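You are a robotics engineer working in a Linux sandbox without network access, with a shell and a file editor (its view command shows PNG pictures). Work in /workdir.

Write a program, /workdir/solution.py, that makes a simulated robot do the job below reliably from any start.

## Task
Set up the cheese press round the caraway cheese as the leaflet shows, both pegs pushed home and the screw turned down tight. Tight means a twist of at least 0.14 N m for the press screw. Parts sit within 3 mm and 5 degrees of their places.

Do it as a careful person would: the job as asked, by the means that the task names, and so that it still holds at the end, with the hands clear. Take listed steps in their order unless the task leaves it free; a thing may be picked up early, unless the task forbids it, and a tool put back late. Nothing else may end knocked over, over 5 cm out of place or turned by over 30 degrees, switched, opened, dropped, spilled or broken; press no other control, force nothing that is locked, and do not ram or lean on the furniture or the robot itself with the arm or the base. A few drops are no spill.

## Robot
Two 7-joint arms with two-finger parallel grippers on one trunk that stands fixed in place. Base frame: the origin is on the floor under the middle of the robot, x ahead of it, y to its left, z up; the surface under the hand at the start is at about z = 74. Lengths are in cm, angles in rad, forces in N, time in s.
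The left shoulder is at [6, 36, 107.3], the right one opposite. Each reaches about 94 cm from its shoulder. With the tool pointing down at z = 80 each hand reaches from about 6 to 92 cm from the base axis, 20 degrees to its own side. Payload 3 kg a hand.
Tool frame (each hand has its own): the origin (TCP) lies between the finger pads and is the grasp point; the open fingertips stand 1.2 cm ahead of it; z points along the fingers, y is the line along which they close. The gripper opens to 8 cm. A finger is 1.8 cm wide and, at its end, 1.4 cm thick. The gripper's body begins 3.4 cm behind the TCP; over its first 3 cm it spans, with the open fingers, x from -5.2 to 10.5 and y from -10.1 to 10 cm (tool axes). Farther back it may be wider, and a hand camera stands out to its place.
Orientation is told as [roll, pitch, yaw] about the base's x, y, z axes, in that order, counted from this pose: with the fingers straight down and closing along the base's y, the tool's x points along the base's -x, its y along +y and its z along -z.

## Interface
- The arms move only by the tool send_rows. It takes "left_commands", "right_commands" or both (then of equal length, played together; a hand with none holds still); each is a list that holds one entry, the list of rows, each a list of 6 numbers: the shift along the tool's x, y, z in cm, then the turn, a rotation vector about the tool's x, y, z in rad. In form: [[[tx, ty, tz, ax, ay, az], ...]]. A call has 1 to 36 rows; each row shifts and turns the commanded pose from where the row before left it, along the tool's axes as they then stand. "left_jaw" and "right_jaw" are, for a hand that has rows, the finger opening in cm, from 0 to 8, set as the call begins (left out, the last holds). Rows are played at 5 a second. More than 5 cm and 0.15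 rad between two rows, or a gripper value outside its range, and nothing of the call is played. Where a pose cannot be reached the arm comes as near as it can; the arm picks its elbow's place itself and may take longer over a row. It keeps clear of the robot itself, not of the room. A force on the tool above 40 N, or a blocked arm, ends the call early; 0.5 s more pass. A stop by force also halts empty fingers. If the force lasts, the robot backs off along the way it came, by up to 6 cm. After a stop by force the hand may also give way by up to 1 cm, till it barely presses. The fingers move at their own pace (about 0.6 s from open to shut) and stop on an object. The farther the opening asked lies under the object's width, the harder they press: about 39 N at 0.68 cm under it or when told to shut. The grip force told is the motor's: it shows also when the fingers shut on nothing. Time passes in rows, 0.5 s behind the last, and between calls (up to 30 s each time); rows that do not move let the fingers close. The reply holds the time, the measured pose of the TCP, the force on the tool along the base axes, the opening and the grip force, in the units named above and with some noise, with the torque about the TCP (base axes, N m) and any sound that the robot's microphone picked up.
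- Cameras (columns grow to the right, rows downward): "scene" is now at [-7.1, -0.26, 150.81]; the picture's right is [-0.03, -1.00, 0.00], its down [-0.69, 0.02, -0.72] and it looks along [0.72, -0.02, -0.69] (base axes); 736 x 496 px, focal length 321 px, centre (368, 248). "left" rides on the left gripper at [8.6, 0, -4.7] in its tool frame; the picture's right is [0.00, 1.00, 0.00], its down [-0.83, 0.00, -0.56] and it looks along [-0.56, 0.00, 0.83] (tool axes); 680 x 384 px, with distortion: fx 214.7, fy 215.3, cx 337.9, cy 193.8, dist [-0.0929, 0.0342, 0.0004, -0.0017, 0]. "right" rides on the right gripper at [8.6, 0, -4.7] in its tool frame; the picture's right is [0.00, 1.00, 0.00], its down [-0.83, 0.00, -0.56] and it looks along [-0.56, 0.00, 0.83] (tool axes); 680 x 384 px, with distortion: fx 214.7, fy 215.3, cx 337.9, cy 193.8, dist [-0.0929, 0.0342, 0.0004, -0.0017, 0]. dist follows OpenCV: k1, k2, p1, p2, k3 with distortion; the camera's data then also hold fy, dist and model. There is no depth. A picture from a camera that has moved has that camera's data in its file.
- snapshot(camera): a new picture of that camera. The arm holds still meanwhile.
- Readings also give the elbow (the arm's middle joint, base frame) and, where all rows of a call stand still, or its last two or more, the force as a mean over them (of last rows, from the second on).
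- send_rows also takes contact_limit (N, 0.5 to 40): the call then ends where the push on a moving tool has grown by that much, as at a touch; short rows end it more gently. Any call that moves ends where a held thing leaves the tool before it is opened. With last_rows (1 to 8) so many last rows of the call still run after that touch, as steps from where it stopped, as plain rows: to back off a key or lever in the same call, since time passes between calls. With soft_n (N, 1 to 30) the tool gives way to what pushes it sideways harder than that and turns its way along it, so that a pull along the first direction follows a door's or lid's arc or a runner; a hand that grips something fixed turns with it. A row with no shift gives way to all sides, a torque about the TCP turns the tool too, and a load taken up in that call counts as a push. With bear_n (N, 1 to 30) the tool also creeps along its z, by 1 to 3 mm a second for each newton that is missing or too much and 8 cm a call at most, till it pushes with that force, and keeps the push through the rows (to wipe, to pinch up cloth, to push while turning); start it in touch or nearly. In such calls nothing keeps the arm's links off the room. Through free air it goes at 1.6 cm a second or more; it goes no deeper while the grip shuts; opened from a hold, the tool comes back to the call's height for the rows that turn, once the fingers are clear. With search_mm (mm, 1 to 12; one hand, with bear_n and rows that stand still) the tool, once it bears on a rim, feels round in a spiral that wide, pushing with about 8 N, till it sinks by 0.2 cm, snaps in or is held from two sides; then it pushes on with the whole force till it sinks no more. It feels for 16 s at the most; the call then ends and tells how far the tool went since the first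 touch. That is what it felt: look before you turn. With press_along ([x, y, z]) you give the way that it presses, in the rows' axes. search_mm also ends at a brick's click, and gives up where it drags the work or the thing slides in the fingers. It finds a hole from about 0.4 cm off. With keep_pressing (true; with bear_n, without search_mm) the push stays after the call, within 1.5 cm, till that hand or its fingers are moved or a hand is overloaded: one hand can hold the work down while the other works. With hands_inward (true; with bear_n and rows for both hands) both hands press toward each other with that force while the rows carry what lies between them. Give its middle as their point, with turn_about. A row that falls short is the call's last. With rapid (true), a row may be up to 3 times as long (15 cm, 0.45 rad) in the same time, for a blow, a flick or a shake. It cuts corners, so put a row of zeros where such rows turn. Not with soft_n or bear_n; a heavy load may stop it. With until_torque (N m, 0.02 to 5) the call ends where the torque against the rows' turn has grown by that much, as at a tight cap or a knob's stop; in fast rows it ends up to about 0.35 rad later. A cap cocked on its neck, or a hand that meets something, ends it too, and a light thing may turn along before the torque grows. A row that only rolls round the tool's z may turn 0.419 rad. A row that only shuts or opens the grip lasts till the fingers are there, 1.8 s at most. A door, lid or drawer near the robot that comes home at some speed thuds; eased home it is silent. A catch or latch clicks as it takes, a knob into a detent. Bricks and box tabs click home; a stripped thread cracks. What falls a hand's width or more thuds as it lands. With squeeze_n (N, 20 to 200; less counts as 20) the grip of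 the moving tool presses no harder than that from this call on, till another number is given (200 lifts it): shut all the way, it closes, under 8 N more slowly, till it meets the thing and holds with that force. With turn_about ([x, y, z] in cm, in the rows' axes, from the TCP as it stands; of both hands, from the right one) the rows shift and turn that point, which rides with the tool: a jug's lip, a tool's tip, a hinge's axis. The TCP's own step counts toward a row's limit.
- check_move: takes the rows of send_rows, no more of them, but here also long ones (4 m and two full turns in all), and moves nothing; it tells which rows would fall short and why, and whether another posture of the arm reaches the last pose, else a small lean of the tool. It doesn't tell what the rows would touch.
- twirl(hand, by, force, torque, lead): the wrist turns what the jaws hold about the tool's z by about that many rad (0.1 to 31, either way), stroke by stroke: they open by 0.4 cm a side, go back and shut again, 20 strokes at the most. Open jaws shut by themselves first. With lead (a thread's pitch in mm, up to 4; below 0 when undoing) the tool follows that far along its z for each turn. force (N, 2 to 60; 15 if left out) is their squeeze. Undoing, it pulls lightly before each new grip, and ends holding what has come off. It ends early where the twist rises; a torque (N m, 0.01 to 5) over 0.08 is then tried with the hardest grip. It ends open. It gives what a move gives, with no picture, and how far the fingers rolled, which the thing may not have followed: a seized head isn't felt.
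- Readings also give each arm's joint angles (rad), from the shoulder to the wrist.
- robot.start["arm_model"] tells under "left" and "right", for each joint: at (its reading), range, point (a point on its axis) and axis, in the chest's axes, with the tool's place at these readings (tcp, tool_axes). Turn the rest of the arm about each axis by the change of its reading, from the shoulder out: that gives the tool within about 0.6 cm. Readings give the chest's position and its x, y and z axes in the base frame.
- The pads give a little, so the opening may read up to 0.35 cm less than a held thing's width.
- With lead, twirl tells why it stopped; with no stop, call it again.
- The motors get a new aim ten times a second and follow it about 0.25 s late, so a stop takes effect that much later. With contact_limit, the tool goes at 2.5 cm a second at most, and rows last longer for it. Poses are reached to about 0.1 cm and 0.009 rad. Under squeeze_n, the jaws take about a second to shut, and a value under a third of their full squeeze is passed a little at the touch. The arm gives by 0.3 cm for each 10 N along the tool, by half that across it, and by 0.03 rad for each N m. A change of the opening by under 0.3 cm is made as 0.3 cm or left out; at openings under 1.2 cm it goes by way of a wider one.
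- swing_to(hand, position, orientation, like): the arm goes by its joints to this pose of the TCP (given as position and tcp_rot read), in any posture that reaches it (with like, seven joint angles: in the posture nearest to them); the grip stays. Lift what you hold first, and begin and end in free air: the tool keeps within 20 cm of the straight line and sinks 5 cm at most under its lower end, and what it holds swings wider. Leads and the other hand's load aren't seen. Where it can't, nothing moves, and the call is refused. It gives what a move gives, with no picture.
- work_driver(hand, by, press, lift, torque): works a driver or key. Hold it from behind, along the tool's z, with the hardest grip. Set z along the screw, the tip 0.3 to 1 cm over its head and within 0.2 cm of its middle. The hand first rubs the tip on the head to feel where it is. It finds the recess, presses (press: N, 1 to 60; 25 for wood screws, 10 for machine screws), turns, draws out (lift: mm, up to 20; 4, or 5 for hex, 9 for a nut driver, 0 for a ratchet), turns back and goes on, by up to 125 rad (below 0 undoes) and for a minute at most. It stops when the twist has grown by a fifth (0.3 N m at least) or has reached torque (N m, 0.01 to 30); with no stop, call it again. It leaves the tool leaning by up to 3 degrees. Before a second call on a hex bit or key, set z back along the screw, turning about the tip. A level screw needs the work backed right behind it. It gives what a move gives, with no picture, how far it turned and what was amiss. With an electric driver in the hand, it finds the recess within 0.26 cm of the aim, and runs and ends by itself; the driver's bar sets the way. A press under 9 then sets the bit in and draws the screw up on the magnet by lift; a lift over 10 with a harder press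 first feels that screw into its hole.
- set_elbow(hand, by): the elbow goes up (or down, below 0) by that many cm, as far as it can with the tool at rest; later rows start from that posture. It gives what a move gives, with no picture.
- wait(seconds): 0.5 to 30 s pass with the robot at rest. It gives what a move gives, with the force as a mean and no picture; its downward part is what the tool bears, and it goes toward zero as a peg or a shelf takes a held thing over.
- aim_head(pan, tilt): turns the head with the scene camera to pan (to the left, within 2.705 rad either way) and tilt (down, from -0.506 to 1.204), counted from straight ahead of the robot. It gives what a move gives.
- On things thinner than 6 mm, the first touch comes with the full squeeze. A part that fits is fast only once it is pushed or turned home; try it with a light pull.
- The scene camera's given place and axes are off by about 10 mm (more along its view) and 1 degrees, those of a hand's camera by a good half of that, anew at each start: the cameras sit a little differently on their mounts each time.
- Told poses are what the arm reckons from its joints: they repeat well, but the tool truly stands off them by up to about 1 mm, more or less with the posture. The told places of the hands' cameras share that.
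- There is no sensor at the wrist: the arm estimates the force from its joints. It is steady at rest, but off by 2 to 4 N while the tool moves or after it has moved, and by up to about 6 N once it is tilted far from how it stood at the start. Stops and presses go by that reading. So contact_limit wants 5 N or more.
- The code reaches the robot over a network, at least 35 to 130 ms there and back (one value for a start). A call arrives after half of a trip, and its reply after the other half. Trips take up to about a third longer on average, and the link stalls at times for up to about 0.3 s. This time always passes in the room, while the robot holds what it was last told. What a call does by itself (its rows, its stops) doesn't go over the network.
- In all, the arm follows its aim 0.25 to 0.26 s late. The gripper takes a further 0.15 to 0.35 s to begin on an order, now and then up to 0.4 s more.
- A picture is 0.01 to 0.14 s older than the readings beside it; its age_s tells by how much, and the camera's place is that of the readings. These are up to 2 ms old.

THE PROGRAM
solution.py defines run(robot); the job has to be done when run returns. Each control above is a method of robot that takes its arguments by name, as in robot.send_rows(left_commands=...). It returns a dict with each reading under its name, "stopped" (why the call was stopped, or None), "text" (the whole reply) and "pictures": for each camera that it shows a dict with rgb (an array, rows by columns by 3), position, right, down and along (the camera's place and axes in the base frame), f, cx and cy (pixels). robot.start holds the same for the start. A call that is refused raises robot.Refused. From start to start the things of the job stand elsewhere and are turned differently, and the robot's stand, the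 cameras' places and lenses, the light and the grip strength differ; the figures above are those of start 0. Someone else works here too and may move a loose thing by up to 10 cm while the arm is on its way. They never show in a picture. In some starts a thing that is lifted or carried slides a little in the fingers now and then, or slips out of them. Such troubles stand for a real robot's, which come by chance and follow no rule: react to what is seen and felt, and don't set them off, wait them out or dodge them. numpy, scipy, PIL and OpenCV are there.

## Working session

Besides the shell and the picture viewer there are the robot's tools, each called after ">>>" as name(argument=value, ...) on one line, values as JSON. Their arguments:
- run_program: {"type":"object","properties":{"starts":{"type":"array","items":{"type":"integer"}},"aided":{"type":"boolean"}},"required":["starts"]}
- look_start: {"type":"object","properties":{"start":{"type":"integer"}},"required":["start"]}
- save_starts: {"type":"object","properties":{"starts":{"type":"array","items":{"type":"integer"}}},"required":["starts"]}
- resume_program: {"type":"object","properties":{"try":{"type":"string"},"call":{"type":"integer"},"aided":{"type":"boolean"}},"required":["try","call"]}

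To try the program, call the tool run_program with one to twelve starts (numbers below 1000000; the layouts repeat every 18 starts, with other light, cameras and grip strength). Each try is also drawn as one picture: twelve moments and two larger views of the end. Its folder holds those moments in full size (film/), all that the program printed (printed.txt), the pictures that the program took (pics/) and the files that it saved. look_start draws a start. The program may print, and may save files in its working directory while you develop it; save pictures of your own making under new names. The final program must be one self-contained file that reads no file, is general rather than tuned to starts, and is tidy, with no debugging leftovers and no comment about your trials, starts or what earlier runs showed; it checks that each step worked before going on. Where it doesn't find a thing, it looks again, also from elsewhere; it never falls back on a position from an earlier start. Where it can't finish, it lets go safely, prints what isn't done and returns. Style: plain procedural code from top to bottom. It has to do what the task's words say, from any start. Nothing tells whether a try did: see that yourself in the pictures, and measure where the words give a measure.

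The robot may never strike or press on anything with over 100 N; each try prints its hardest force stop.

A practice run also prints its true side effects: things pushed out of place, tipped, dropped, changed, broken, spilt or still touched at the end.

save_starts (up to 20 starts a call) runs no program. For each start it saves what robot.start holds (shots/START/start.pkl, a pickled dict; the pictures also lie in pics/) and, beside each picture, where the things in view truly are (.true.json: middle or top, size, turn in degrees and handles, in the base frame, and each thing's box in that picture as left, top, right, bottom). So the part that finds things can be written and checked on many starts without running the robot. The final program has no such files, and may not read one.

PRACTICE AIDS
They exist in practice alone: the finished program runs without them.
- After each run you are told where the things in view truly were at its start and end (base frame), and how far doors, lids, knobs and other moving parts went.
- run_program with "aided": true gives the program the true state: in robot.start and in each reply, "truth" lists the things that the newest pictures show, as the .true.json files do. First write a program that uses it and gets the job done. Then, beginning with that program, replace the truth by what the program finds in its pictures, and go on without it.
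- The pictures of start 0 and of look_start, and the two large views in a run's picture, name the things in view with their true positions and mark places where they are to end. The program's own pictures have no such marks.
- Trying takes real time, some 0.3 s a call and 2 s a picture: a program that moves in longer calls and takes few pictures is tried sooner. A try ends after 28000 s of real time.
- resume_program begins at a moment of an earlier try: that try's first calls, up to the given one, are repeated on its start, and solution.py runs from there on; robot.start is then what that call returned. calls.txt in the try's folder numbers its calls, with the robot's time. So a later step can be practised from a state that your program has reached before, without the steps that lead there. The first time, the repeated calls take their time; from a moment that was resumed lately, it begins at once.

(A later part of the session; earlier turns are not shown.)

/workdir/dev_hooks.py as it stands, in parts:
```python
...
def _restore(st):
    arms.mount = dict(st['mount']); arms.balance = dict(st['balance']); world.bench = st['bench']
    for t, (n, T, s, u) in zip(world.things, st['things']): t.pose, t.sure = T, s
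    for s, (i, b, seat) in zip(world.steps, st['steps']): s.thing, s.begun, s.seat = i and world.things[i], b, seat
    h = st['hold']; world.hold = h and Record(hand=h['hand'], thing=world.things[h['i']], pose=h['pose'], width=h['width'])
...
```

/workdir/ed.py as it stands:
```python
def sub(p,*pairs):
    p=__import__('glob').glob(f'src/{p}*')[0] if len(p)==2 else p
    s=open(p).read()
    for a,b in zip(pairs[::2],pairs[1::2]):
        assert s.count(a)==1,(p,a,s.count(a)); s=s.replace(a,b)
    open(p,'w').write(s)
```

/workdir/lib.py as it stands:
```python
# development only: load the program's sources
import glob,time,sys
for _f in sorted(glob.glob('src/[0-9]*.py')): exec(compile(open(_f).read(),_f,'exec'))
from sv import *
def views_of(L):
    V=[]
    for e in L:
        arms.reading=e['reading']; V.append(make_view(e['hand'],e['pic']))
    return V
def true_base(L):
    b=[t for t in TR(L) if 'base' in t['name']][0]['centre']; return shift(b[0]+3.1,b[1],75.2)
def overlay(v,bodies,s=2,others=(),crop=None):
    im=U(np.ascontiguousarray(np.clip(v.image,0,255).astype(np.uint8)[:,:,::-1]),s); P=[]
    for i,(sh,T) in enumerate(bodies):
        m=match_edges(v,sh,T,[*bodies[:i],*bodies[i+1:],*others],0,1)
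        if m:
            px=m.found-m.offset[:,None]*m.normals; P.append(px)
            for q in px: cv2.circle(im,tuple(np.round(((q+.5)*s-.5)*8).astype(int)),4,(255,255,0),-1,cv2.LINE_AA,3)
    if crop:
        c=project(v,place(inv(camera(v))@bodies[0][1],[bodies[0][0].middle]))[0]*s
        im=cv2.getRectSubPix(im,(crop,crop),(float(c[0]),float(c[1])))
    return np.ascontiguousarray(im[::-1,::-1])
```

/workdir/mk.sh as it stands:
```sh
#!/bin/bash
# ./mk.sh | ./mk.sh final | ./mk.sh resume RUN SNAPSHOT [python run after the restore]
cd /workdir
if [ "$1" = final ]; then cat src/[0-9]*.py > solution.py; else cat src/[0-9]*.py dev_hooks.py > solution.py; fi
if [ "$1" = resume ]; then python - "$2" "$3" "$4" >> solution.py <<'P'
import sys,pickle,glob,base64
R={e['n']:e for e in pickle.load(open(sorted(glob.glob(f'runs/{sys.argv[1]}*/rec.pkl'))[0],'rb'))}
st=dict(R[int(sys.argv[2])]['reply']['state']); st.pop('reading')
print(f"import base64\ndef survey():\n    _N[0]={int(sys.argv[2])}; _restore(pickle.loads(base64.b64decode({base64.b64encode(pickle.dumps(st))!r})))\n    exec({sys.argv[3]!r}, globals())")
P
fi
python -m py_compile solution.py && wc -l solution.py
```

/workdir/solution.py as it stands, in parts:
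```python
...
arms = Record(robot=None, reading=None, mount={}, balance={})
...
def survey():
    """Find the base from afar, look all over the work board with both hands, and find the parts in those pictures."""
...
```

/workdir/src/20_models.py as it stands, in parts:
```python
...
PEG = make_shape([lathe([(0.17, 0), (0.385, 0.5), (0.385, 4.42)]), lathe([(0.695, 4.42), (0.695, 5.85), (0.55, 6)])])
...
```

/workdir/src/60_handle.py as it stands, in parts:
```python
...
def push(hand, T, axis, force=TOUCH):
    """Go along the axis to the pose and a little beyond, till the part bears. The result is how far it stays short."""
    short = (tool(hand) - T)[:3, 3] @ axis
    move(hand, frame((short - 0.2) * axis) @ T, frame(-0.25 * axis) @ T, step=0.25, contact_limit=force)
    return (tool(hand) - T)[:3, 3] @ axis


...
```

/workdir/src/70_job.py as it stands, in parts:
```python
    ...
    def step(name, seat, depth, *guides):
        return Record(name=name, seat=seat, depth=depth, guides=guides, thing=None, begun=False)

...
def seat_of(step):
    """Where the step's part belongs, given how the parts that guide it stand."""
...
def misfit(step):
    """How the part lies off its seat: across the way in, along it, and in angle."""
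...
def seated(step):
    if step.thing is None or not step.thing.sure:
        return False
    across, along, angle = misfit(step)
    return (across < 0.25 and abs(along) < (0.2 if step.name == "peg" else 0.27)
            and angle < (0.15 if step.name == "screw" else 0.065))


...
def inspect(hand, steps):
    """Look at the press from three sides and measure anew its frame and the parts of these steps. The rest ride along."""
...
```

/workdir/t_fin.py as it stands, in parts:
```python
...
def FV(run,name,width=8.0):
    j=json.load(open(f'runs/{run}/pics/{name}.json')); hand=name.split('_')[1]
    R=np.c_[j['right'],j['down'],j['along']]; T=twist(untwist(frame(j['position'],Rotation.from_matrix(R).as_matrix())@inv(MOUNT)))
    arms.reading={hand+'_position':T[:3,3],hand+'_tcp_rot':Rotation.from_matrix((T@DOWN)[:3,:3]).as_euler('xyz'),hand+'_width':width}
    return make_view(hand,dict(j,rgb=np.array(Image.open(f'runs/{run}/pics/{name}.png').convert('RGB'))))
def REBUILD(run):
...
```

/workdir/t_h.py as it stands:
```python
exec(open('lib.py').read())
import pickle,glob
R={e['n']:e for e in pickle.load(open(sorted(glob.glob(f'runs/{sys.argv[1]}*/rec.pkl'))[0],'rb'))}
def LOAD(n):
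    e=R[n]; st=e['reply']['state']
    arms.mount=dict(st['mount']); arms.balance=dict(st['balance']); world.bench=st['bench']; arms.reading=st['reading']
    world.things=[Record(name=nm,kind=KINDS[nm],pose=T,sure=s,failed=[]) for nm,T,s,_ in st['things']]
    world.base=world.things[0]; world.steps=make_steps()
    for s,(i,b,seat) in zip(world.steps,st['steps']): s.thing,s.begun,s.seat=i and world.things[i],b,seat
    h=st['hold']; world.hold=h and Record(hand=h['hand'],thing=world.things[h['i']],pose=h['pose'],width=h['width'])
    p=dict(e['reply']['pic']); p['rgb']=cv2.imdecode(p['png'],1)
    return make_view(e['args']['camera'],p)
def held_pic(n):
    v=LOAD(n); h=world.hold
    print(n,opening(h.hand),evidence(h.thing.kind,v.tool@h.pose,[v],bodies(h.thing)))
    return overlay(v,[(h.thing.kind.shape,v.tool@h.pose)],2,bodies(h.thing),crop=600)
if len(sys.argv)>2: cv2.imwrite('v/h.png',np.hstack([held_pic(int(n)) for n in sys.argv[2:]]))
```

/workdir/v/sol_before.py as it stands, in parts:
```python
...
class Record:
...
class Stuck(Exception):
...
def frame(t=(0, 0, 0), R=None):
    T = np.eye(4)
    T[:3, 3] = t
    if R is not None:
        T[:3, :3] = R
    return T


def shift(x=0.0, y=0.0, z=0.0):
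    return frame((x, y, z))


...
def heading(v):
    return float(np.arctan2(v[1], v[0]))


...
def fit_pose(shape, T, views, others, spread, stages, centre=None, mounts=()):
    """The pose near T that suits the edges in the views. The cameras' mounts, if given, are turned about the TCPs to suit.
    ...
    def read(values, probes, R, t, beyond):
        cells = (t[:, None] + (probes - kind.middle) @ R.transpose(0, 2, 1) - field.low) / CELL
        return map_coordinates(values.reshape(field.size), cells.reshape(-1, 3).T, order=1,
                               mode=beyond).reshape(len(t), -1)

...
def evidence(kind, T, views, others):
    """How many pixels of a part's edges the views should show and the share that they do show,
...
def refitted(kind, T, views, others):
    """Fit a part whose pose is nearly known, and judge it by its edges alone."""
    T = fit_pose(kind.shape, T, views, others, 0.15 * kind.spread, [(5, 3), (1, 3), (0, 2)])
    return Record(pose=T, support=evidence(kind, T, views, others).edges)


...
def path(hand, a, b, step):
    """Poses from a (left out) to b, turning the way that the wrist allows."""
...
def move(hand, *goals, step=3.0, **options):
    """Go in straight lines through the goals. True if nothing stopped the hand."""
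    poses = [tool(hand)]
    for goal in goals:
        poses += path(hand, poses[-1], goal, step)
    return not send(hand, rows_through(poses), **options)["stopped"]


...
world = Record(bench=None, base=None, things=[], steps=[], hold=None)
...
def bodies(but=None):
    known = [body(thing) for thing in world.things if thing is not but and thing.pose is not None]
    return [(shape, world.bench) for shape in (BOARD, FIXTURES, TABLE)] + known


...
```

>>> run_program(starts=[138,139,140,141,142,143], aided=false)

```text
start 138: the program ran to its end; ended at 797 s after 437 calls; force stops 0; side effects: none; picture: runs/051_start138/film.png
truly, at the start (base frame, cm): whey cup middle [65.0, -28.0, 76.7], turned -90.0 degrees; drain board middle [56.4, 24.5, 76.6], turned -90.0 degrees; press post middle [73.0, -15.5, 81.7], turned -90.0 degrees; press post middle [73.0, -22.0, 81.7], turned -90.0 degrees; caraway cheese middle [65.0, -18.0, 76.9], turned -90.0 degrees; pressing board middle [73.5, 24.5, 76.6], turned -90.0 degrees; press crossbar middle [66.0, 24.5, 76.9], turned -90.0 degrees; press peg middle [55.5, -16.0, 76.8], turned -90.0 degrees; press peg middle [55.5, -23.0, 76.8], turned -90.0 degrees; press screw middle [73.0, -29.0, 77.8], turned 0.0 degrees; cheese press base middle [61.9, 1.0, 78.2], turned -90.0 degrees; dark work board middle [64.0, 1.0, 75.9], turned -90.0 degrees; cheese press leaflet middle [90.3, -9.1, 87.3], turned -92.0 degrees
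truly, at the end (base frame, cm): whey cup middle [58.2, 1.1, 78.3], turned -140.0 degrees; drain board middle [64.0, 1.0, 81.0], turned -90.0 degrees; press post middle [65.1, 8.9, 84.3], turned -90.0 degrees; press post middle [64.9, -7.1, 84.3], turned -90.0 degrees; caraway cheese middle [65.0, 1.0, 83.3], turned -90.0 degrees; pressing board middle [65.0, 1.0, 85.6], turned -91.0 degrees; press crossbar middle [64.9, 0.9, 87.9], turned -91.0 degrees; press peg middle [64.5, 8.9, 89.2], turned -90.0 degrees; press peg middle [64.4, -7.1, 89.2], turned -92.0 degrees; press screw middle [64.9, 0.9, 88.8], turned 89.0 degrees
cup: the cup is not where it was
screw: turned down with a twist of 0.70 N m
The press is set up and tight.

start 139: the program ran to its end; ended at 964 s after 516 calls; force stops 0; side effects: none; picture: runs/051_start139/film.png
truly, at the start (base frame, cm): whey cup middle [70.0, -18.0, 76.7], turned -90.0 degrees; drain board middle [61.4, 34.5, 76.6], turned -90.0 degrees; press post middle [78.0, -5.5, 81.7], turned -90.0 degrees; press post middle [78.0, -12.0, 81.7], turned -90.0 degrees; caraway cheese middle [70.0, -8.0, 76.9], turned -90.0 degrees; pressing board middle [78.5, 34.5, 76.6], turned -90.0 degrees; press crossbar middle [71.0, 34.5, 76.9], turned -90.0 degrees; press peg middle [60.5, -6.0, 76.8], turned -90.0 degrees; press peg middle [60.5, -13.0, 76.8], turned -90.0 degrees; press screw middle [75.5, -26.0, 75.3], turned -64.0 degrees; cheese press base middle [66.9, 11.0, 78.2], turned -90.0 degrees; dark work board middle [69.0, 11.0, 75.9], turned -90.0 degrees; cheese press leaflet middle [95.7, -5.1, 87.3], turned -94.0 degrees
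truly, at the end (base frame, cm): whey cup middle [63.4, 11.1, 78.3], turned -110.0 degrees; drain board middle [69.0, 11.0, 81.0], turned -90.0 degrees; press post middle [70.1, 19.0, 84.3], turned -91.0 degrees; press post middle [69.9, 3.0, 84.3], turned -91.0 degrees; caraway cheese middle [70.0, 10.9, 83.3], turned -90.0 degrees; pressing board middle [70.0, 11.0, 85.6], turned -91.0 degrees; press crossbar middle [70.0, 11.1, 87.9], turned -91.0 degrees; press peg middle [69.5, 19.0, 89.2], turned -87.0 degrees; press peg middle [69.4, 2.9, 89.2], turned -90.0 degrees; press screw middle [70.0, 11.1, 88.8], turned -91.0 degrees
truly, parts that move: work kitchen light switch turns from 0 (shut) to 14 (open) degrees: 14 at the start, 14 to 14 on the way, 14 at the end; hall light switch turns from 0 (shut) to 14 (open) degrees: 14 at the start, 14 to 14 on the way, 14 at the end
cheese: the cheese is not where it was
screw: the screw can't be made out in the fingers
screw: turned down with a twist of 0.57 N m
The press is set up and tight.

start 140: the program ran to its end; ended at 786 s after 410 calls; force stops 0; side effects: none; picture: runs/051_start140/film.png
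truly, at the start (base frame, cm): whey cup middle [67.2, -38.0, 75.5], turned -105.0 degrees; drain board middle [56.4, 24.5, 76.6], turned -90.0 degrees; press post middle [73.0, -15.5, 81.7], turned -90.0 degrees; press post middle [73.0, -22.0, 81.7], turned -90.0 degrees; caraway cheese middle [65.0, -18.0, 76.9], turned -90.0 degrees; pressing board middle [73.5, 24.5, 76.6], turned -90.0 degrees; press crossbar middle [66.0, 24.5, 76.9], turned -90.0 degrees; press peg middle [55.5, -16.0, 76.8], turned -90.0 degrees; press peg middle [55.5, -23.0, 76.8], turned -90.0 degrees; press screw middle [65.2, -28.0, 76.5], turned -107.0 degrees; cheese press base middle [61.9, 1.0, 78.2], turned -90.0 degrees; dark work board middle [64.0, 1.0, 75.9], turned -90.0 degrees
truly, at the end (base frame, cm): whey cup middle [58.4, 1.0, 78.3], turned -177.0 degrees; drain board middle [64.0, 1.0, 81.0], turned -90.0 degrees; press post middle [65.1, 9.0, 84.3], turned -90.0 degrees; press post middle [64.9, -7.0, 84.3], turned -91.0 degrees; caraway cheese middle [65.1, 0.9, 83.3], turned -90.0 degrees; pressing board middle [65.0, 1.1, 85.6], turned -91.0 degrees; press crossbar middle [65.0, 1.0, 87.9], turned -91.0 degrees; press peg middle [64.7, 9.0, 89.2], turned -89.0 degrees; press peg middle [64.5, -7.0, 89.2], turned -91.0 degrees; press screw middle [65.0, 1.0, 88.8], turned -31.0 degrees
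screw: turned down with a twist of 0.63 N m
The press is set up and tight.

start 141: the program ran to its end; ended at 908 s after 463 calls; force stops 0; side effects: none; picture: runs/051_start141/film.png
truly, at the start (base frame, cm): whey cup middle [75.0, -23.0, 76.7], turned -90.0 degrees; drain board middle [66.4, 29.5, 76.6], turned -90.0 degrees; press post middle [83.0, -10.5, 81.7], turned -90.0 degrees; press post middle [83.0, -17.0, 81.7], turned -90.0 degrees; caraway cheese middle [75.0, -13.0, 76.9], turned -90.0 degrees; pressing board middle [83.5, 29.5, 76.6], turned -90.0 degrees; press crossbar middle [76.0, 29.5, 76.9], turned -90.0 degrees; press peg middle [65.5, -11.0, 76.8], turned -90.0 degrees; press peg middle [65.5, -18.0, 76.8], turned -90.0 degrees; press screw middle [81.0, -31.7, 75.3], turned -65.0 degrees; cheese press base middle [71.9, 6.0, 78.2], turned -90.0 degrees; dark work board middle [74.0, 6.0, 75.9], turned -90.0 degrees
truly, at the end (base frame, cm): whey cup middle [68.4, 6.0, 78.3], turned -79.0 degrees; drain board middle [74.0, 6.1, 81.0], turned -90.0 degrees; press post middle [75.1, 13.9, 84.3], turned -90.0 degrees; press post middle [75.0, -2.1, 84.3], turned -91.0 degrees; caraway cheese middle [75.0, 5.9, 83.3], turned -91.0 degrees; pressing board middle [75.1, 6.0, 85.6], turned -91.0 degrees; press crossbar middle [75.0, 6.0, 87.9], turned -91.0 degrees; press peg middle [74.8, 14.0, 89.2], turned -93.0 degrees; press peg middle [74.4, -2.0, 89.2], turned -93.0 degrees; press screw middle [75.0, 6.0, 88.8], turned 88.0 degrees
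screw: turned down with a twist of 0.59 N m
The press is set up and tight.

start 142: the program ran to its end; ended at 988 s after 526 calls; force stops 0; side effects: none; picture: runs/051_start142/film.png
truly, at the start (base frame, cm): whey cup middle [70.0, -23.0, 76.7], turned -90.0 degrees; drain board middle [61.4, 29.5, 76.6], turned -90.0 degrees; press post middle [78.0, -10.5, 81.7], turned -90.0 degrees; press post middle [78.0, -17.0, 81.7], turned -90.0 degrees; caraway cheese middle [70.0, -13.0, 76.9], turned -90.0 degrees; pressing board middle [78.5, 29.5, 76.6], turned -90.0 degrees; press crossbar middle [71.0, 29.5, 76.9], turned -90.0 degrees; press peg middle [60.5, -11.0, 76.8], turned -90.0 degrees; press peg middle [60.5, -18.0, 76.8], turned -90.0 degrees; press screw middle [76.0, -29.7, 76.1], turned 35.0 degrees; cheese press base middle [66.9, 6.0, 78.2], turned -90.0 degrees; dark work board middle [69.0, 6.0, 75.9], turned -90.0 degrees; cheese press leaflet middle [95.8, 5.0, 87.3], turned -93.0 degrees
truly, at the end (base frame, cm): whey cup middle [63.4, 6.0, 78.3], turned -125.0 degrees; drain board middle [69.0, 6.0, 81.0], turned -90.0 degrees; press post middle [70.1, 13.9, 84.3], turned -90.0 degrees; press post middle [69.9, -2.1, 84.3], turned -90.0 degrees; caraway cheese middle [70.1, 6.0, 83.3], turned -90.0 degrees; pressing board middle [70.0, 6.0, 85.6], turned -91.0 degrees; press crossbar middle [70.0, 6.0, 87.9], turned -91.0 degrees; press peg middle [69.6, 13.9, 89.2], turned -90.0 degrees; press peg middle [69.4, -2.0, 89.2], turned -92.0 degrees; press screw middle [70.0, 6.0, 88.8], turned 83.0 degrees
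truly, parts that move: hall light switch turns from 0 (shut) to 14 (open) degrees: 14 at the start, 14 to 14 on the way, 14 at the end
cup: the right hand was stopped: stopped in row 6 (right hand): the held thing left the tool; the commanded pose is now the measured one
drain board: the left hand was stopped: stopped in row 5 (left hand): the held thing left the tool; the commanded pose is now the measured one
crossbar: the left hand was stopped: stopped in row 6 (left hand): the held thing left the tool; the commanded pose is now the measured one
screw: turned down with a twist of 0.68 N m
The press is set up and tight.

start 143: the program ran to its end; ended at 791 s after 442 calls; force stops 0; side effects: none; picture: runs/051_start143/film.png
truly, at the start (base frame, cm): whey cup middle [70.3, -26.8, 75.5], turned -160.0 degrees; drain board middle [56.4, 34.5, 76.6], turned -90.0 degrees; press post middle [73.0, -5.5, 81.7], turned -90.0 degrees; press post middle [73.0, -12.0, 81.7], turned -90.0 degrees; caraway cheese middle [65.0, -8.0, 76.9], turned -90.0 degrees; pressing board middle [73.5, 34.5, 76.6], turned -90.0 degrees; press crossbar middle [66.0, 34.5, 76.9], turned -90.0 degrees; press peg middle [55.5, -6.0, 76.8], turned -90.0 degrees; press peg middle [55.5, -13.0, 76.8], turned -90.0 degrees; press screw middle [73.0, -19.0, 77.8], turned 0.0 degrees; cheese press base middle [61.9, 11.0, 78.2], turned -90.0 degrees; dark work board middle [64.0, 11.0, 75.9], turned -90.0 degrees; cheese press leaflet middle [90.1, 1.3, 87.3], turned -92.0 degrees
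truly, at the end (base frame, cm): whey cup middle [58.3, 11.0, 78.3], turned 104.0 degrees; drain board middle [64.0, 11.0, 81.0], turned -90.0 degrees; press post middle [65.1, 19.0, 84.3], turned -90.0 degrees; press post middle [65.0, 2.9, 84.3], turned -91.0 degrees; caraway cheese middle [65.1, 10.9, 83.3], turned -90.0 degrees; pressing board middle [65.1, 11.0, 85.6], turned -91.0 degrees; press crossbar middle [65.1, 11.0, 87.9], turned -91.0 degrees; press peg middle [64.6, 19.0, 89.2], turned -92.0 degrees; press peg middle [64.5, 3.0, 89.2], turned -96.0 degrees; press screw middle [65.1, 11.0, 88.8], turned 89.0 degrees; cheese press base middle [62.0, 11.0, 78.2], turned -90.0 degrees
truly, parts that move: hall light switch turns from 0 (shut) to 14 (open) degrees: 14 at the start, 14 to 14 on the way, 14 at the end
crossbar: the crossbar slipped out
crossbar: the left hand was stopped: stopped in row 5 (left hand): the held thing left the tool; the commanded pose is now the measured one
screw: turned down with a twist of 0.67 N m
The press is set up and tight.
```

```bash
cd /workdir && export OMP_NUM_THREADS=1 OPENBLAS_NUM_THREADS=1
cat > t_pyaw.py <<'E'
import sys; runs=sys.argv[1:]; sys.argv=['x',runs[0]]
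exec(open('t_h.py').read())
out=[]
for d in [d for r in runs for d in sorted(glob.glob(f'runs/{r}*/rec.pkl'))]:
    R={e['n']:e for e in pickle.load(open(d,'rb'))}
    S=[n for n,e in R.items() if e['control']=='snapshot']
    n0=[n for n,e in R.items() if 'until_torque' in e['args']][-1]
    for ns in ([n for n in S if n>n0][:3],S[-3:]):
        views=[LOAD(n) for n in ns]
        world.base.pose=refitted(world.base.kind,world.base.pose,views,bodies(world.base)).pose
        tr=sorted([t for t in R[ns[1]]['reply']['truth'] if 'peg' in t['name']],key=lambda t:-t['centre'][1])
        if len(tr)<2: continue
        for s in world.steps:
            if s.name in('post','crossbar'): s.thing.pose=refitted(s.thing.kind,seat_of(s),views,bodies(s.thing)).pose
        for s,t in zip([s for s in world.steps if s.name=='peg'],tr):
            k=s.thing.kind; o=bodies(s.thing); seat=seat_of(s); row=[(t['yaw']+180)%180-90]
            yaw=lambda T:np.degrees(heading(-T[:3,2]))
            a=refitted(k,seat,views,o); row+=[yaw(a.pose)]
            b=refitted(k,a.pose,views,o); row+=[yaw(b.pose)]
            row+=[yaw(fit_pose(k.shape,a.pose,views,o,k.spread*[.15,.15,.15,.6,.6,.15],[(1,3),(0,2)]))]
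            row+=[a.support,s.seat[1,3]]; out.append(row)
pickle.dump(out,open(f'v/pyaw{runs[0]}.pkl','wb'))
E
(python3 t_pyaw.py 034 035_start7 & python3 t_pyaw.py 036 035_start8; wait); python3 - <<'E'
import pickle,numpy as np
A=np.array(pickle.load(open('v/pyaw034.pkl','rb'))+pickle.load(open('v/pyaw036.pkl','rb')))
for side in (8,-8):
    a=A[(A[:,5]==side)&(A[:,4]>0.7)]
    for c in (1,2,3):
        p=np.polyfit(a[:,0],a[:,c],1); print(side,len(a),c,'slope,offset',p.round(2),'err mean,sd',(a[:,c]-a[:,0]).mean().round(2),(a[:,c]-a[:,0]).std().round(2))
E
```

```text
8 15 1 slope,offset [0.8 0.1] err mean,sd 0.2 0.38
8 15 2 slope,offset [0.93 0.15] err mean,sd 0.19 0.33
8 15 3 slope,offset [0.96 0.18] err mean,sd 0.2 0.33
-8 4 1 slope,offset [ 0.71 -0.1 ] err mean,sd -0.17 0.56
-8 4 2 slope,offset [ 0.82 -0.07] err mean,sd -0.12 0.37
-8 4 3 slope,offset [ 0.84 -0.1 ] err mean,sd -0.14 0.33
```

```bash
cd /workdir && python3 - <<'E'
import pickle,numpy as np
A=np.array(pickle.load(open('v/pyaw034.pkl','rb'))+pickle.load(open('v/pyaw036.pkl','rb')))
for side in (8,-8):
    a=A[(A[:,5]==side)]; print(side,len(a),np.percentile(a[:,4],[5,25,50,75]).round(2)); a=a[a[:,4]>0.45]
    for c in (1,2,3):
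        p=np.polyfit(a[:,0],a[:,c],1); print(side,len(a),c,'slope,offset',p.round(2),'err mean,sd',(a[:,c]-a[:,0]).mean().round(2),(a[:,c]-a[:,0]).std().round(2))
print(A[np.abs(A[:,0])>=3][:,:5].round(1).tolist())
E
export OMP_NUM_THREADS=1 OPENBLAS_NUM_THREADS=1; cat > t_143.py <<'E'
exec(open('t_fin.py').read())
run=sys.argv[1]; REBUILD(run)
names=[os.path.basename(x)[:-4] for x in sorted(glob.glob(f'runs/{run}/pics/*t.png'))]; print(names[-9:])
left=list(world.things[2:])
for s in world.steps:
    s.thing=next(t for t in left if t.name==s.name); left=[t for t in left if t is not s.thing]; s.begun=True; s.thing.pose=world.bench@s.seat
world.steps[-1].seat=world.steps[-1].seat@shift(z=-1.2)
for ns in (names[-7:-4],names[-3:]):
    views=[FV(run,n) for n in ns]; look=lambda *a:views
    inspect('left',[s for s in world.steps if s.name!='pressing board'])
    for s in world.steps[7:9]:
        k=s.thing.kind; T=s.thing.pose; b=refitted(k,T,views,bodies(s.thing)); c=fit_pose(k.shape,T,views,bodies(s.thing),k.spread*[.15,.15,.15,.6,.6,.15],[(1,3),(0,2)])
        print(ns,np.round(misfit(s),3),[round(np.degrees(heading(-U[:3,2])),1) for U in (T,b.pose,c)],round(b.support,2),s.thing.sure)
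E
python3 t_143.py 051_start143
```

```text
8 48 [0.51 0.64 0.68 0.71]
8 47 1 slope,offset [0.72 0.04] err mean,sd -0.01 0.54
8 47 2 slope,offset [0.89 0.09] err mean,sd 0.07 0.37
8 47 3 slope,offset [0.95 0.12] err mean,sd 0.11 0.35
-8 48 [0.37 0.57 0.63 0.66]
-8 44 1 slope,offset [ 0.71 -0.05] err mean,sd 0.31 0.52
-8 44 2 slope,offset [ 0.88 -0.07] err mean,sd 0.08 0.33
-8 44 3 slope,offset [ 0.92 -0.11] err mean,sd -0.02 0.31
[[-3.0, -2.0, -2.6, -2.8, 0.7], [-3.0, -1.9, -2.7, -2.9, 0.7], [-3.0, -2.4, -2.9, -3.0, 0.7], [-3.0, -2.3, -3.0, -3.3, 0.6], [4.0, 3.3, 4.0, 4.2, 0.6], [3.0, 2.5, 3.0, 3.1, 0.6], [-3.0, -2.3, -2.7, -2.8, 0.7], [-3.0, -2.6, -2.9, -3.0, 0.8], [3.0, 2.2, 2.9, 3.1, 0.6], [3.0, 2.5, 3.2, 3.5, 0.6], [-3.0, -1.0, -1.3, -1.6, 0.3], [3.0, 1.9, 2.5, 2.8, 0.6], [-3.0, -2.0, -2.4, -2.6, 0.6], [-3.0, -2.6, -3.2, -3.4, 0.6], [-3.0, -2.6, -3.0, -3.1, 0.6], [3.0, 2.0, 2.4, 2.4, 0.7], [3.0, 2.0, 2.6, 2.8, 0.7], [3.0, 0.9, 1.3, 1.6, 0.3], [-4.0, -2.5, -3.4, -3.7, 0.6], [-3.0, -1.8, -2.3, -2.4, 0.6], [-3.0, -1.6, -2.6, -2.9, 0.6], [-3.0, -2.6, -3.2, -3.3, 0.6]]
['346_right', '350_left', '434_left', '436_left', '438_left', '440_left', '481_left', '484_left', '486_left']
['434_left', '436_left', '438_left'] [0.024 0.048 0.015] [np.float64(-0.7), np.float64(-0.8), np.float64(-0.9)] 0.66 True
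['434_left', '436_left', '438_left'] [0.054 0.109 0.053] [np.float64(-3.0), np.float64(-3.8), np.float64(-4.2)] 0.53 True
['481_left', '484_left', '486_left'] [0.025 0.038 0.02 ] [np.float64(-1.3), np.float64(-1.6), np.float64(-1.6)] 0.61 True
['481_left', '484_left', '486_left'] [0.1   0.063 0.072] [np.float64(-4.2), np.float64(-5.4), np.float64(-5.8)] 0.57 True
```

```bash
cd /workdir && export OMP_NUM_THREADS=1 OPENBLAS_NUM_THREADS=1 && grep snapshot runs/051_start143/calls.txt | tail -8 | tr '\n' ';'; tail -1 runs/051_start143/calls.txt; cat > mkend.py <<'E'
# python mkend.py RUN CALL SCREW_DOWN "code": resume a final-build try with everything fitted
import sys,base64,os
exec(open('t_fin.py').read()); REBUILD(sys.argv[1])
left=list(world.things[2:]); ix=lambda t:[x is t for x in world.things].index(True)
world.steps[-1].seat=world.steps[-1].seat@shift(z=-float(sys.argv[3]))
for s in world.steps:
    s.thing=next(t for t in left if t.name==s.name); left=[t for t in left if t is not s.thing]; s.begun=True; s.thing.pose=world.bench@s.seat
st=dict(mount=arms.mount,balance=arms.balance,bench=world.bench,things=[(t.name,t.pose,t.sure,None) for t in world.things],steps=[(ix(s.thing),s.begun,s.seat) for s in world.steps],hold=None)
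os.system('./mk.sh')
open('solution.py','a').write(f"import base64\ndef survey():\n    _N[0]={int(sys.argv[2])}; _restore(pickle.loads(base64.b64decode({base64.b64encode(pickle.dumps(st))!r})))\n    exec({sys.argv[4]!r}, globals())\n")
E
grep -n "refitted" src/*.py
```

```text
309 572.0 s snapshot;389 718.2 s snapshot;391 720.2 s snapshot;393 722.3 s snapshot;395 729.9 s snapshot;435 776.5 s snapshot;437 778.7 s snapshot;439 780.7 s snapshot;442 791.0 s send_rows
src/35_search.py:137:def refitted(kind, T, views, others):
src/70_job.py:63:    world.base.pose = refitted(world.base.kind, world.base.pose, views, bodies(world.base)).pose
src/70_job.py:67:            home = refitted(thing.kind, seat, views, others)
src/70_job.py:69:            other = best_of([refitted(thing.kind, T, views, others) for T in starts if home.support < 0.9])
```

```bash
cd /workdir && export OMP_NUM_THREADS=1 OPENBLAS_NUM_THREADS=1 && cat > t_pyaw2.py <<'E'
import sys; runs=sys.argv[1:]; sys.argv=['x',runs[0]]
exec(open('t_h.py').read())
out=[]
def mk(w):
    def refitted(kind, T, views, others):
        T = fit_pose(kind.shape, T, views, others, 0.15 * kind.spread*([1,1,1,w,w,1] if kind.shape is PEG else 1), [(5, 3), (1, 3), (0, 2)])
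        return Record(pose=T, support=evidence(kind, T, views, others).edges)
    return refitted
for d in [d for r in runs for d in sorted(glob.glob(f'runs/{r}*/rec.pkl'))]:
    R={e['n']:e for e in pickle.load(open(d,'rb'))}
    S=[n for n,e in R.items() if e['control']=='snapshot']
    n0=[n for n,e in R.items() if 'until_torque' in e['args']][-1]
    for ns in ([n for n in S if n>n0][:3],S[-3:]):
        tr=sorted([t for t in R[ns[1]]['reply']['truth'] if 'peg' in t['name']],key=lambda t:-t['centre'][1])
        if len(tr)<2: continue
        rows=[[(t['yaw']+180)%180-90,t['tilt']-90] for t in tr]
        for w in (1,3):
            views=[LOAD(n) for n in ns]; look=lambda *a:views; refitted=mk(w); pegs=world.steps[7:9]
            inspect('left',pegs)
            for s,row in zip(pegs,rows): T=s.thing.pose; row+=[np.degrees(heading(-T[:3,2])),np.degrees(np.arcsin(T[2,2])),*misfit(s),s.thing.sure]
        out+=rows
pickle.dump(out,open(f'v/pyaw{runs[0]}.pkl','wb'))
E
(timeout 560 python3 t_pyaw2.py 034 035_start7 & timeout 560 python3 t_pyaw2.py 036 035_start8; wait); python3 - <<'E'
import pickle,numpy as np
A=np.array(pickle.load(open('v/pyaw034.pkl','rb'))+pickle.load(open('v/pyaw036.pkl','rb')),float); print(A.shape,'true tilt',np.unique(A[:,1],return_counts=True))
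for o in (2,8):
    print('yaw slope',np.polyfit(A[:,0],A[:,o],1).round(2),'err sd',(A[:,o]-A[:,0]).std().round(2),'max',np.abs(A[:,o]-A[:,0]).max().round(1),'pitch',A[:,o+1].mean().round(2),A[:,o+1].std().round(2),'across',A[:,o+2].max().round(2),'sure',A[:,o+5].mean())
    for k in range(5): a=np.degrees(A[np.abs(A[:,0])==k,o+4]); print('   true',k,len(a),a.mean().round(1),a.max().round(1))
print('along diff',np.abs(A[:,5]-A[:,11]).max().round(2))
E
```

```text
(96, 14) true tilt (array([0., 3., 4.]), array([90,  1,  5]))
yaw slope [0.71 0.01] err sd 0.59 max 1.7 pitch 0.12 0.44 across 0.16 sure 0.9895833333333334
   true 0 22 0.4 0.8
   true 1 36 0.8 1.6
   true 2 16 1.4 2.0
   true 3 20 2.2 2.7
   true 4 2 2.8 3.1
yaw slope [0.95 0.1 ] err sd 0.36 max 1.3 pitch 0.2 0.81 across 0.11 sure 0.9895833333333334
   true 0 22 0.6 1.3
   true 1 36 1.1 3.1
   true 2 16 2.0 3.0
   true 3 20 3.0 4.7
   true 4 2 3.8 4.1
along diff 0.11
```

```bash
cd /workdir && export OMP_NUM_THREADS=1 OPENBLAS_NUM_THREADS=1 && python3 - <<'E'
from ed import sub
sub('35','''    """Fit a part whose pose is nearly known, and judge it by its edges alone."""
    T = fit_pose(kind.shape, T, views, others, 0.15 * kind.spread, [(5, 3), (1, 3), (0, 2)])
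''','''    """Fit a part whose pose is nearly known, and judge it by its edges alone. A peg can stand askew in its hole."""
    askew = 3 if kind.shape is PEG else 1
    T = fit_pose(kind.shape, T, views, others, 0.15 * kind.spread * [1, 1, 1, askew, askew, 1], [(5, 3), (1, 3), (0, 2)])
''')
E
python3 mkend.py 051_start143 439 1.2 "
pegs=world.steps[7:9]; s=pegs[1]
def show(tag):
    inspect('left',pegs); print(tag,[_r(misfit(p),3) for p in pegs],TRUE('peg','crossbar','post'))
show('start'); nudge_peg(s); show('nudged'); push_home(s); show('pinched'); raise SystemExit"
```

```text
1645 solution.py
```

>>> resume_program(try="051_start143", call=439, aided=true)

```text
start 143: the program ran to its end; ended at 878 s after 36 calls; force stops 0; side effects: none; picture: runs/052_start143/film.png
truly, at the start (base frame, cm): whey cup middle [70.3, -26.8, 75.5], turned -160.0 degrees; drain board middle [56.4, 34.5, 76.6], turned -90.0 degrees; press post middle [73.0, -5.5, 81.7], turned -90.0 degrees; press post middle [73.0, -12.0, 81.7], turned -90.0 degrees; caraway cheese middle [65.0, -8.0, 76.9], turned -90.0 degrees; pressing board middle [73.5, 34.5, 76.6], turned -90.0 degrees; press crossbar middle [66.0, 34.5, 76.9], turned -90.0 degrees; press peg middle [55.5, -6.0, 76.8], turned -90.0 degrees; press peg middle [55.5, -13.0, 76.8], turned -90.0 degrees; press screw middle [73.0, -19.0, 77.8], turned 0.0 degrees; cheese press base middle [61.9, 11.0, 78.2], turned -90.0 degrees; dark work board middle [64.0, 11.0, 75.9], turned -90.0 degrees; cheese press leaflet middle [90.1, 1.3, 87.3], turned -92.0 degrees
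truly, at the end (base frame, cm): whey cup middle [58.3, 11.0, 78.3], turned 104.0 degrees; drain board middle [64.0, 11.0, 81.0], turned -90.0 degrees; press post middle [65.1, 19.0, 84.3], turned -90.0 degrees; press post middle [65.0, 2.9, 84.3], turned -91.0 degrees; caraway cheese middle [65.1, 10.9, 83.3], turned -90.0 degrees; pressing board middle [65.1, 11.0, 85.6], turned -91.0 degrees; press crossbar middle [65.1, 10.9, 87.9], turned -91.0 degrees; press peg middle [64.5, 18.9, 89.2], turned -91.0 degrees; press peg middle [64.6, 3.0, 89.2], turned -90.0 degrees; press screw middle [65.1, 10.9, 88.8], turned 89.0 degrees; cheese press base middle [62.0, 11.0, 78.2], turned -90.0 degrees; dark work board middle [64.0, 11.0, 75.9], turned -90.0 degrees; cheese press leaflet middle [90.1, 1.3, 87.3], turned -92.0 degrees
start [[0.036, 0.035, 0.028], [0.103, 0.082, 0.097]] peg[-0.5,-8.0,14.0]-96/90 peg[-0.4,8.0,14.0]-92/90 cros[0.1,0.0,12.7]-91/0 post[0.0,-8.1,9.1]-91/0 post[0.1,8.0,9.1]-90/0
nudged [[0.035, 0.021, 0.028], [0.076, -0.013, 0.066]] peg[-0.4,-8.0,14.0]-94/90 peg[-0.4,8.0,14.0]-92/90 cros[0.1,0.0,12.7]-91/0 post[0.0,-8.1,9.1]-91/0 post[0.1,8.0,9.1]-90/0
pinched [[0.08, 0.051, 0.018], [0.064, 0.019, 0.007]] peg[-0.4,-8.0,14.0]-90/90 peg[-0.5,7.9,14.0]-91/90 cros[0.1,-0.1,12.7]-91/0 post[0.0,-8.1,9.1]-91/0 post[0.1,8.0,9.1]-90/0
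```

```bash
cd /workdir && export OMP_NUM_THREADS=1 OPENBLAS_NUM_THREADS=1 && python3 - <<'E'
from ed import sub
sub('70','''    """Straighten a part that stands in its seat, and push it in. The result is the hand that did it."""
''','''    """Straighten a part that is in its seat, and push it down unless it is a peg. The result is the hand that did it."""
''','''    move(hold.hand, shift(z=along) @ T, step=0.25, contact_limit=10)
    push(hold.hand, T, Z)
''','''    move(hold.hand, frame(along * seat[:3, 2]) @ T, step=0.25, contact_limit=10)
    if step.name != "peg":
        push(hold.hand, T, Z)
''','''    hand = (carry_over if not in_seat else nudge_peg if step.name == "peg" else push_home)(step)
''','''    hand = (carry_over if not in_seat else nudge_peg if step.name == "peg" and along > 0.11 else push_home)(step)
''')
sub('80','''slacken it again if a peg has moved. True if it is tight."""''','''slacken it again if a peg creeps out. True if it is tight."""''',
'''            if tight and all(seated(peg) for peg in pegs):
''','''            if tight and all(peg.thing.sure and misfit(peg)[1] < 0.2 for peg in pegs):
''')
E
python3 mkend.py 051_start143 393 1.18 "
pegs=world.steps[7:9]; s=world.steps[-1]; s.angle_left=0.5; s.seat=s.seat@turn(Z,0.5); s.thing.pose=world.bench@s.seat; idle=wrist_twist('left')
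def show(tag): print(tag,[_r(misfit(p),3) for p in pegs],TRUE('peg','crossbar','screw'))
inspect('left',[*pegs,s]); show('start')
for p in pegs: complete(p)
show('before'); nip_up(s,'left',idle); inspect('left',[o for o in world.steps if o.name!='pressing board']); show('nipped')
for p in pegs:
    if not seated(p): complete(p)
show('end'); raise SystemExit"
```

```text
1646 solution.py
```

>>> resume_program(try="051_start143", call=393, aided=true)

```text
start 143: the program ran to its end; ended at 870 s after 80 calls; force stops 0; side effects: none; picture: runs/053_start143/film.png
truly, at the start (base frame, cm): whey cup middle [70.3, -26.8, 75.5], turned -160.0 degrees; drain board middle [56.4, 34.5, 76.6], turned -90.0 degrees; press post middle [73.0, -5.5, 81.7], turned -90.0 degrees; press post middle [73.0, -12.0, 81.7], turned -90.0 degrees; caraway cheese middle [65.0, -8.0, 76.9], turned -90.0 degrees; pressing board middle [73.5, 34.5, 76.6], turned -90.0 degrees; press crossbar middle [66.0, 34.5, 76.9], turned -90.0 degrees; press peg middle [55.5, -6.0, 76.8], turned -90.0 degrees; press peg middle [55.5, -13.0, 76.8], turned -90.0 degrees; press screw middle [73.0, -19.0, 77.8], turned 0.0 degrees; cheese press base middle [61.9, 11.0, 78.2], turned -90.0 degrees; dark work board middle [64.0, 11.0, 75.9], turned -90.0 degrees; cheese press leaflet middle [90.1, 1.3, 87.3], turned -92.0 degrees
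truly, at the end (base frame, cm): whey cup middle [58.3, 11.0, 78.3], turned 104.0 degrees; drain board middle [64.0, 11.0, 81.0], turned -90.0 degrees; press post middle [65.1, 19.0, 84.3], turned -90.0 degrees; press post middle [65.0, 2.9, 84.3], turned -91.0 degrees; caraway cheese middle [65.0, 10.9, 83.3], turned -90.0 degrees; pressing board middle [65.0, 11.0, 85.6], turned -91.0 degrees; press crossbar middle [65.0, 10.9, 87.9], turned -91.0 degrees; press peg middle [64.6, 19.0, 89.2], turned -91.0 degrees; press peg middle [64.5, 3.0, 89.2], turned -91.0 degrees; press screw middle [65.0, 10.9, 88.8], turned 89.0 degrees; cheese press base middle [61.9, 11.0, 78.2], turned -90.0 degrees; dark work board middle [64.0, 11.0, 75.9], turned -90.0 degrees; cheese press leaflet middle [90.1, 1.3, 87.3], turned -92.0 degrees
start [[0.023, 0.053, 0.017], [0.07, 0.11, 0.072]] peg[-0.5,-8.0,14.0]-94/90 peg[-0.5,8.0,14.0]-91/90 cros[0.0,-0.1,12.7]-90/0 scre[0.0,-0.1,13.7]119/0
before [[0.023, 0.053, 0.017], [0.068, -0.005, 0.001]] peg[-0.4,-8.0,14.0]-90/90 peg[-0.5,7.9,14.0]-91/90 cros[0.0,-0.1,12.7]-90/0 scre[0.0,-0.1,13.7]119/0
screw: turned down with a twist of 0.77 N m
nipped [[0.025, 0.001, 0.021], [0.086, 0.083, 0.015]] peg[-0.5,-8.0,14.0]-91/90 peg[-0.4,8.0,14.0]-91/90 cros[0.0,-0.1,12.7]-91/0 scre[0.0,-0.1,13.6]89/0
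end [[0.025, 0.001, 0.021], [0.086, 0.083, 0.015]] peg[-0.5,-8.0,14.0]-91/90 peg[-0.4,8.0,14.0]-91/90 cros[0.0,-0.1,12.7]-91/0 scre[0.0,-0.1,13.6]89/0
```

```bash
cd /workdir && ./mk.sh final && wc -l solution.py && awk 'length>125' solution.py | wc -l && grep -nE "open\(|truth|pickle|base64" solution.py | head; cp solution.py v/final_3.py; python3 -c "import ast;ast.parse(open('solution.py').read())" && echo ok; md5sum solution.py
```

```text
1571 solution.py
1571 solution.py
0
ok
c890e8e9a0ee2750ea748b280494f6ec  solution.py
```

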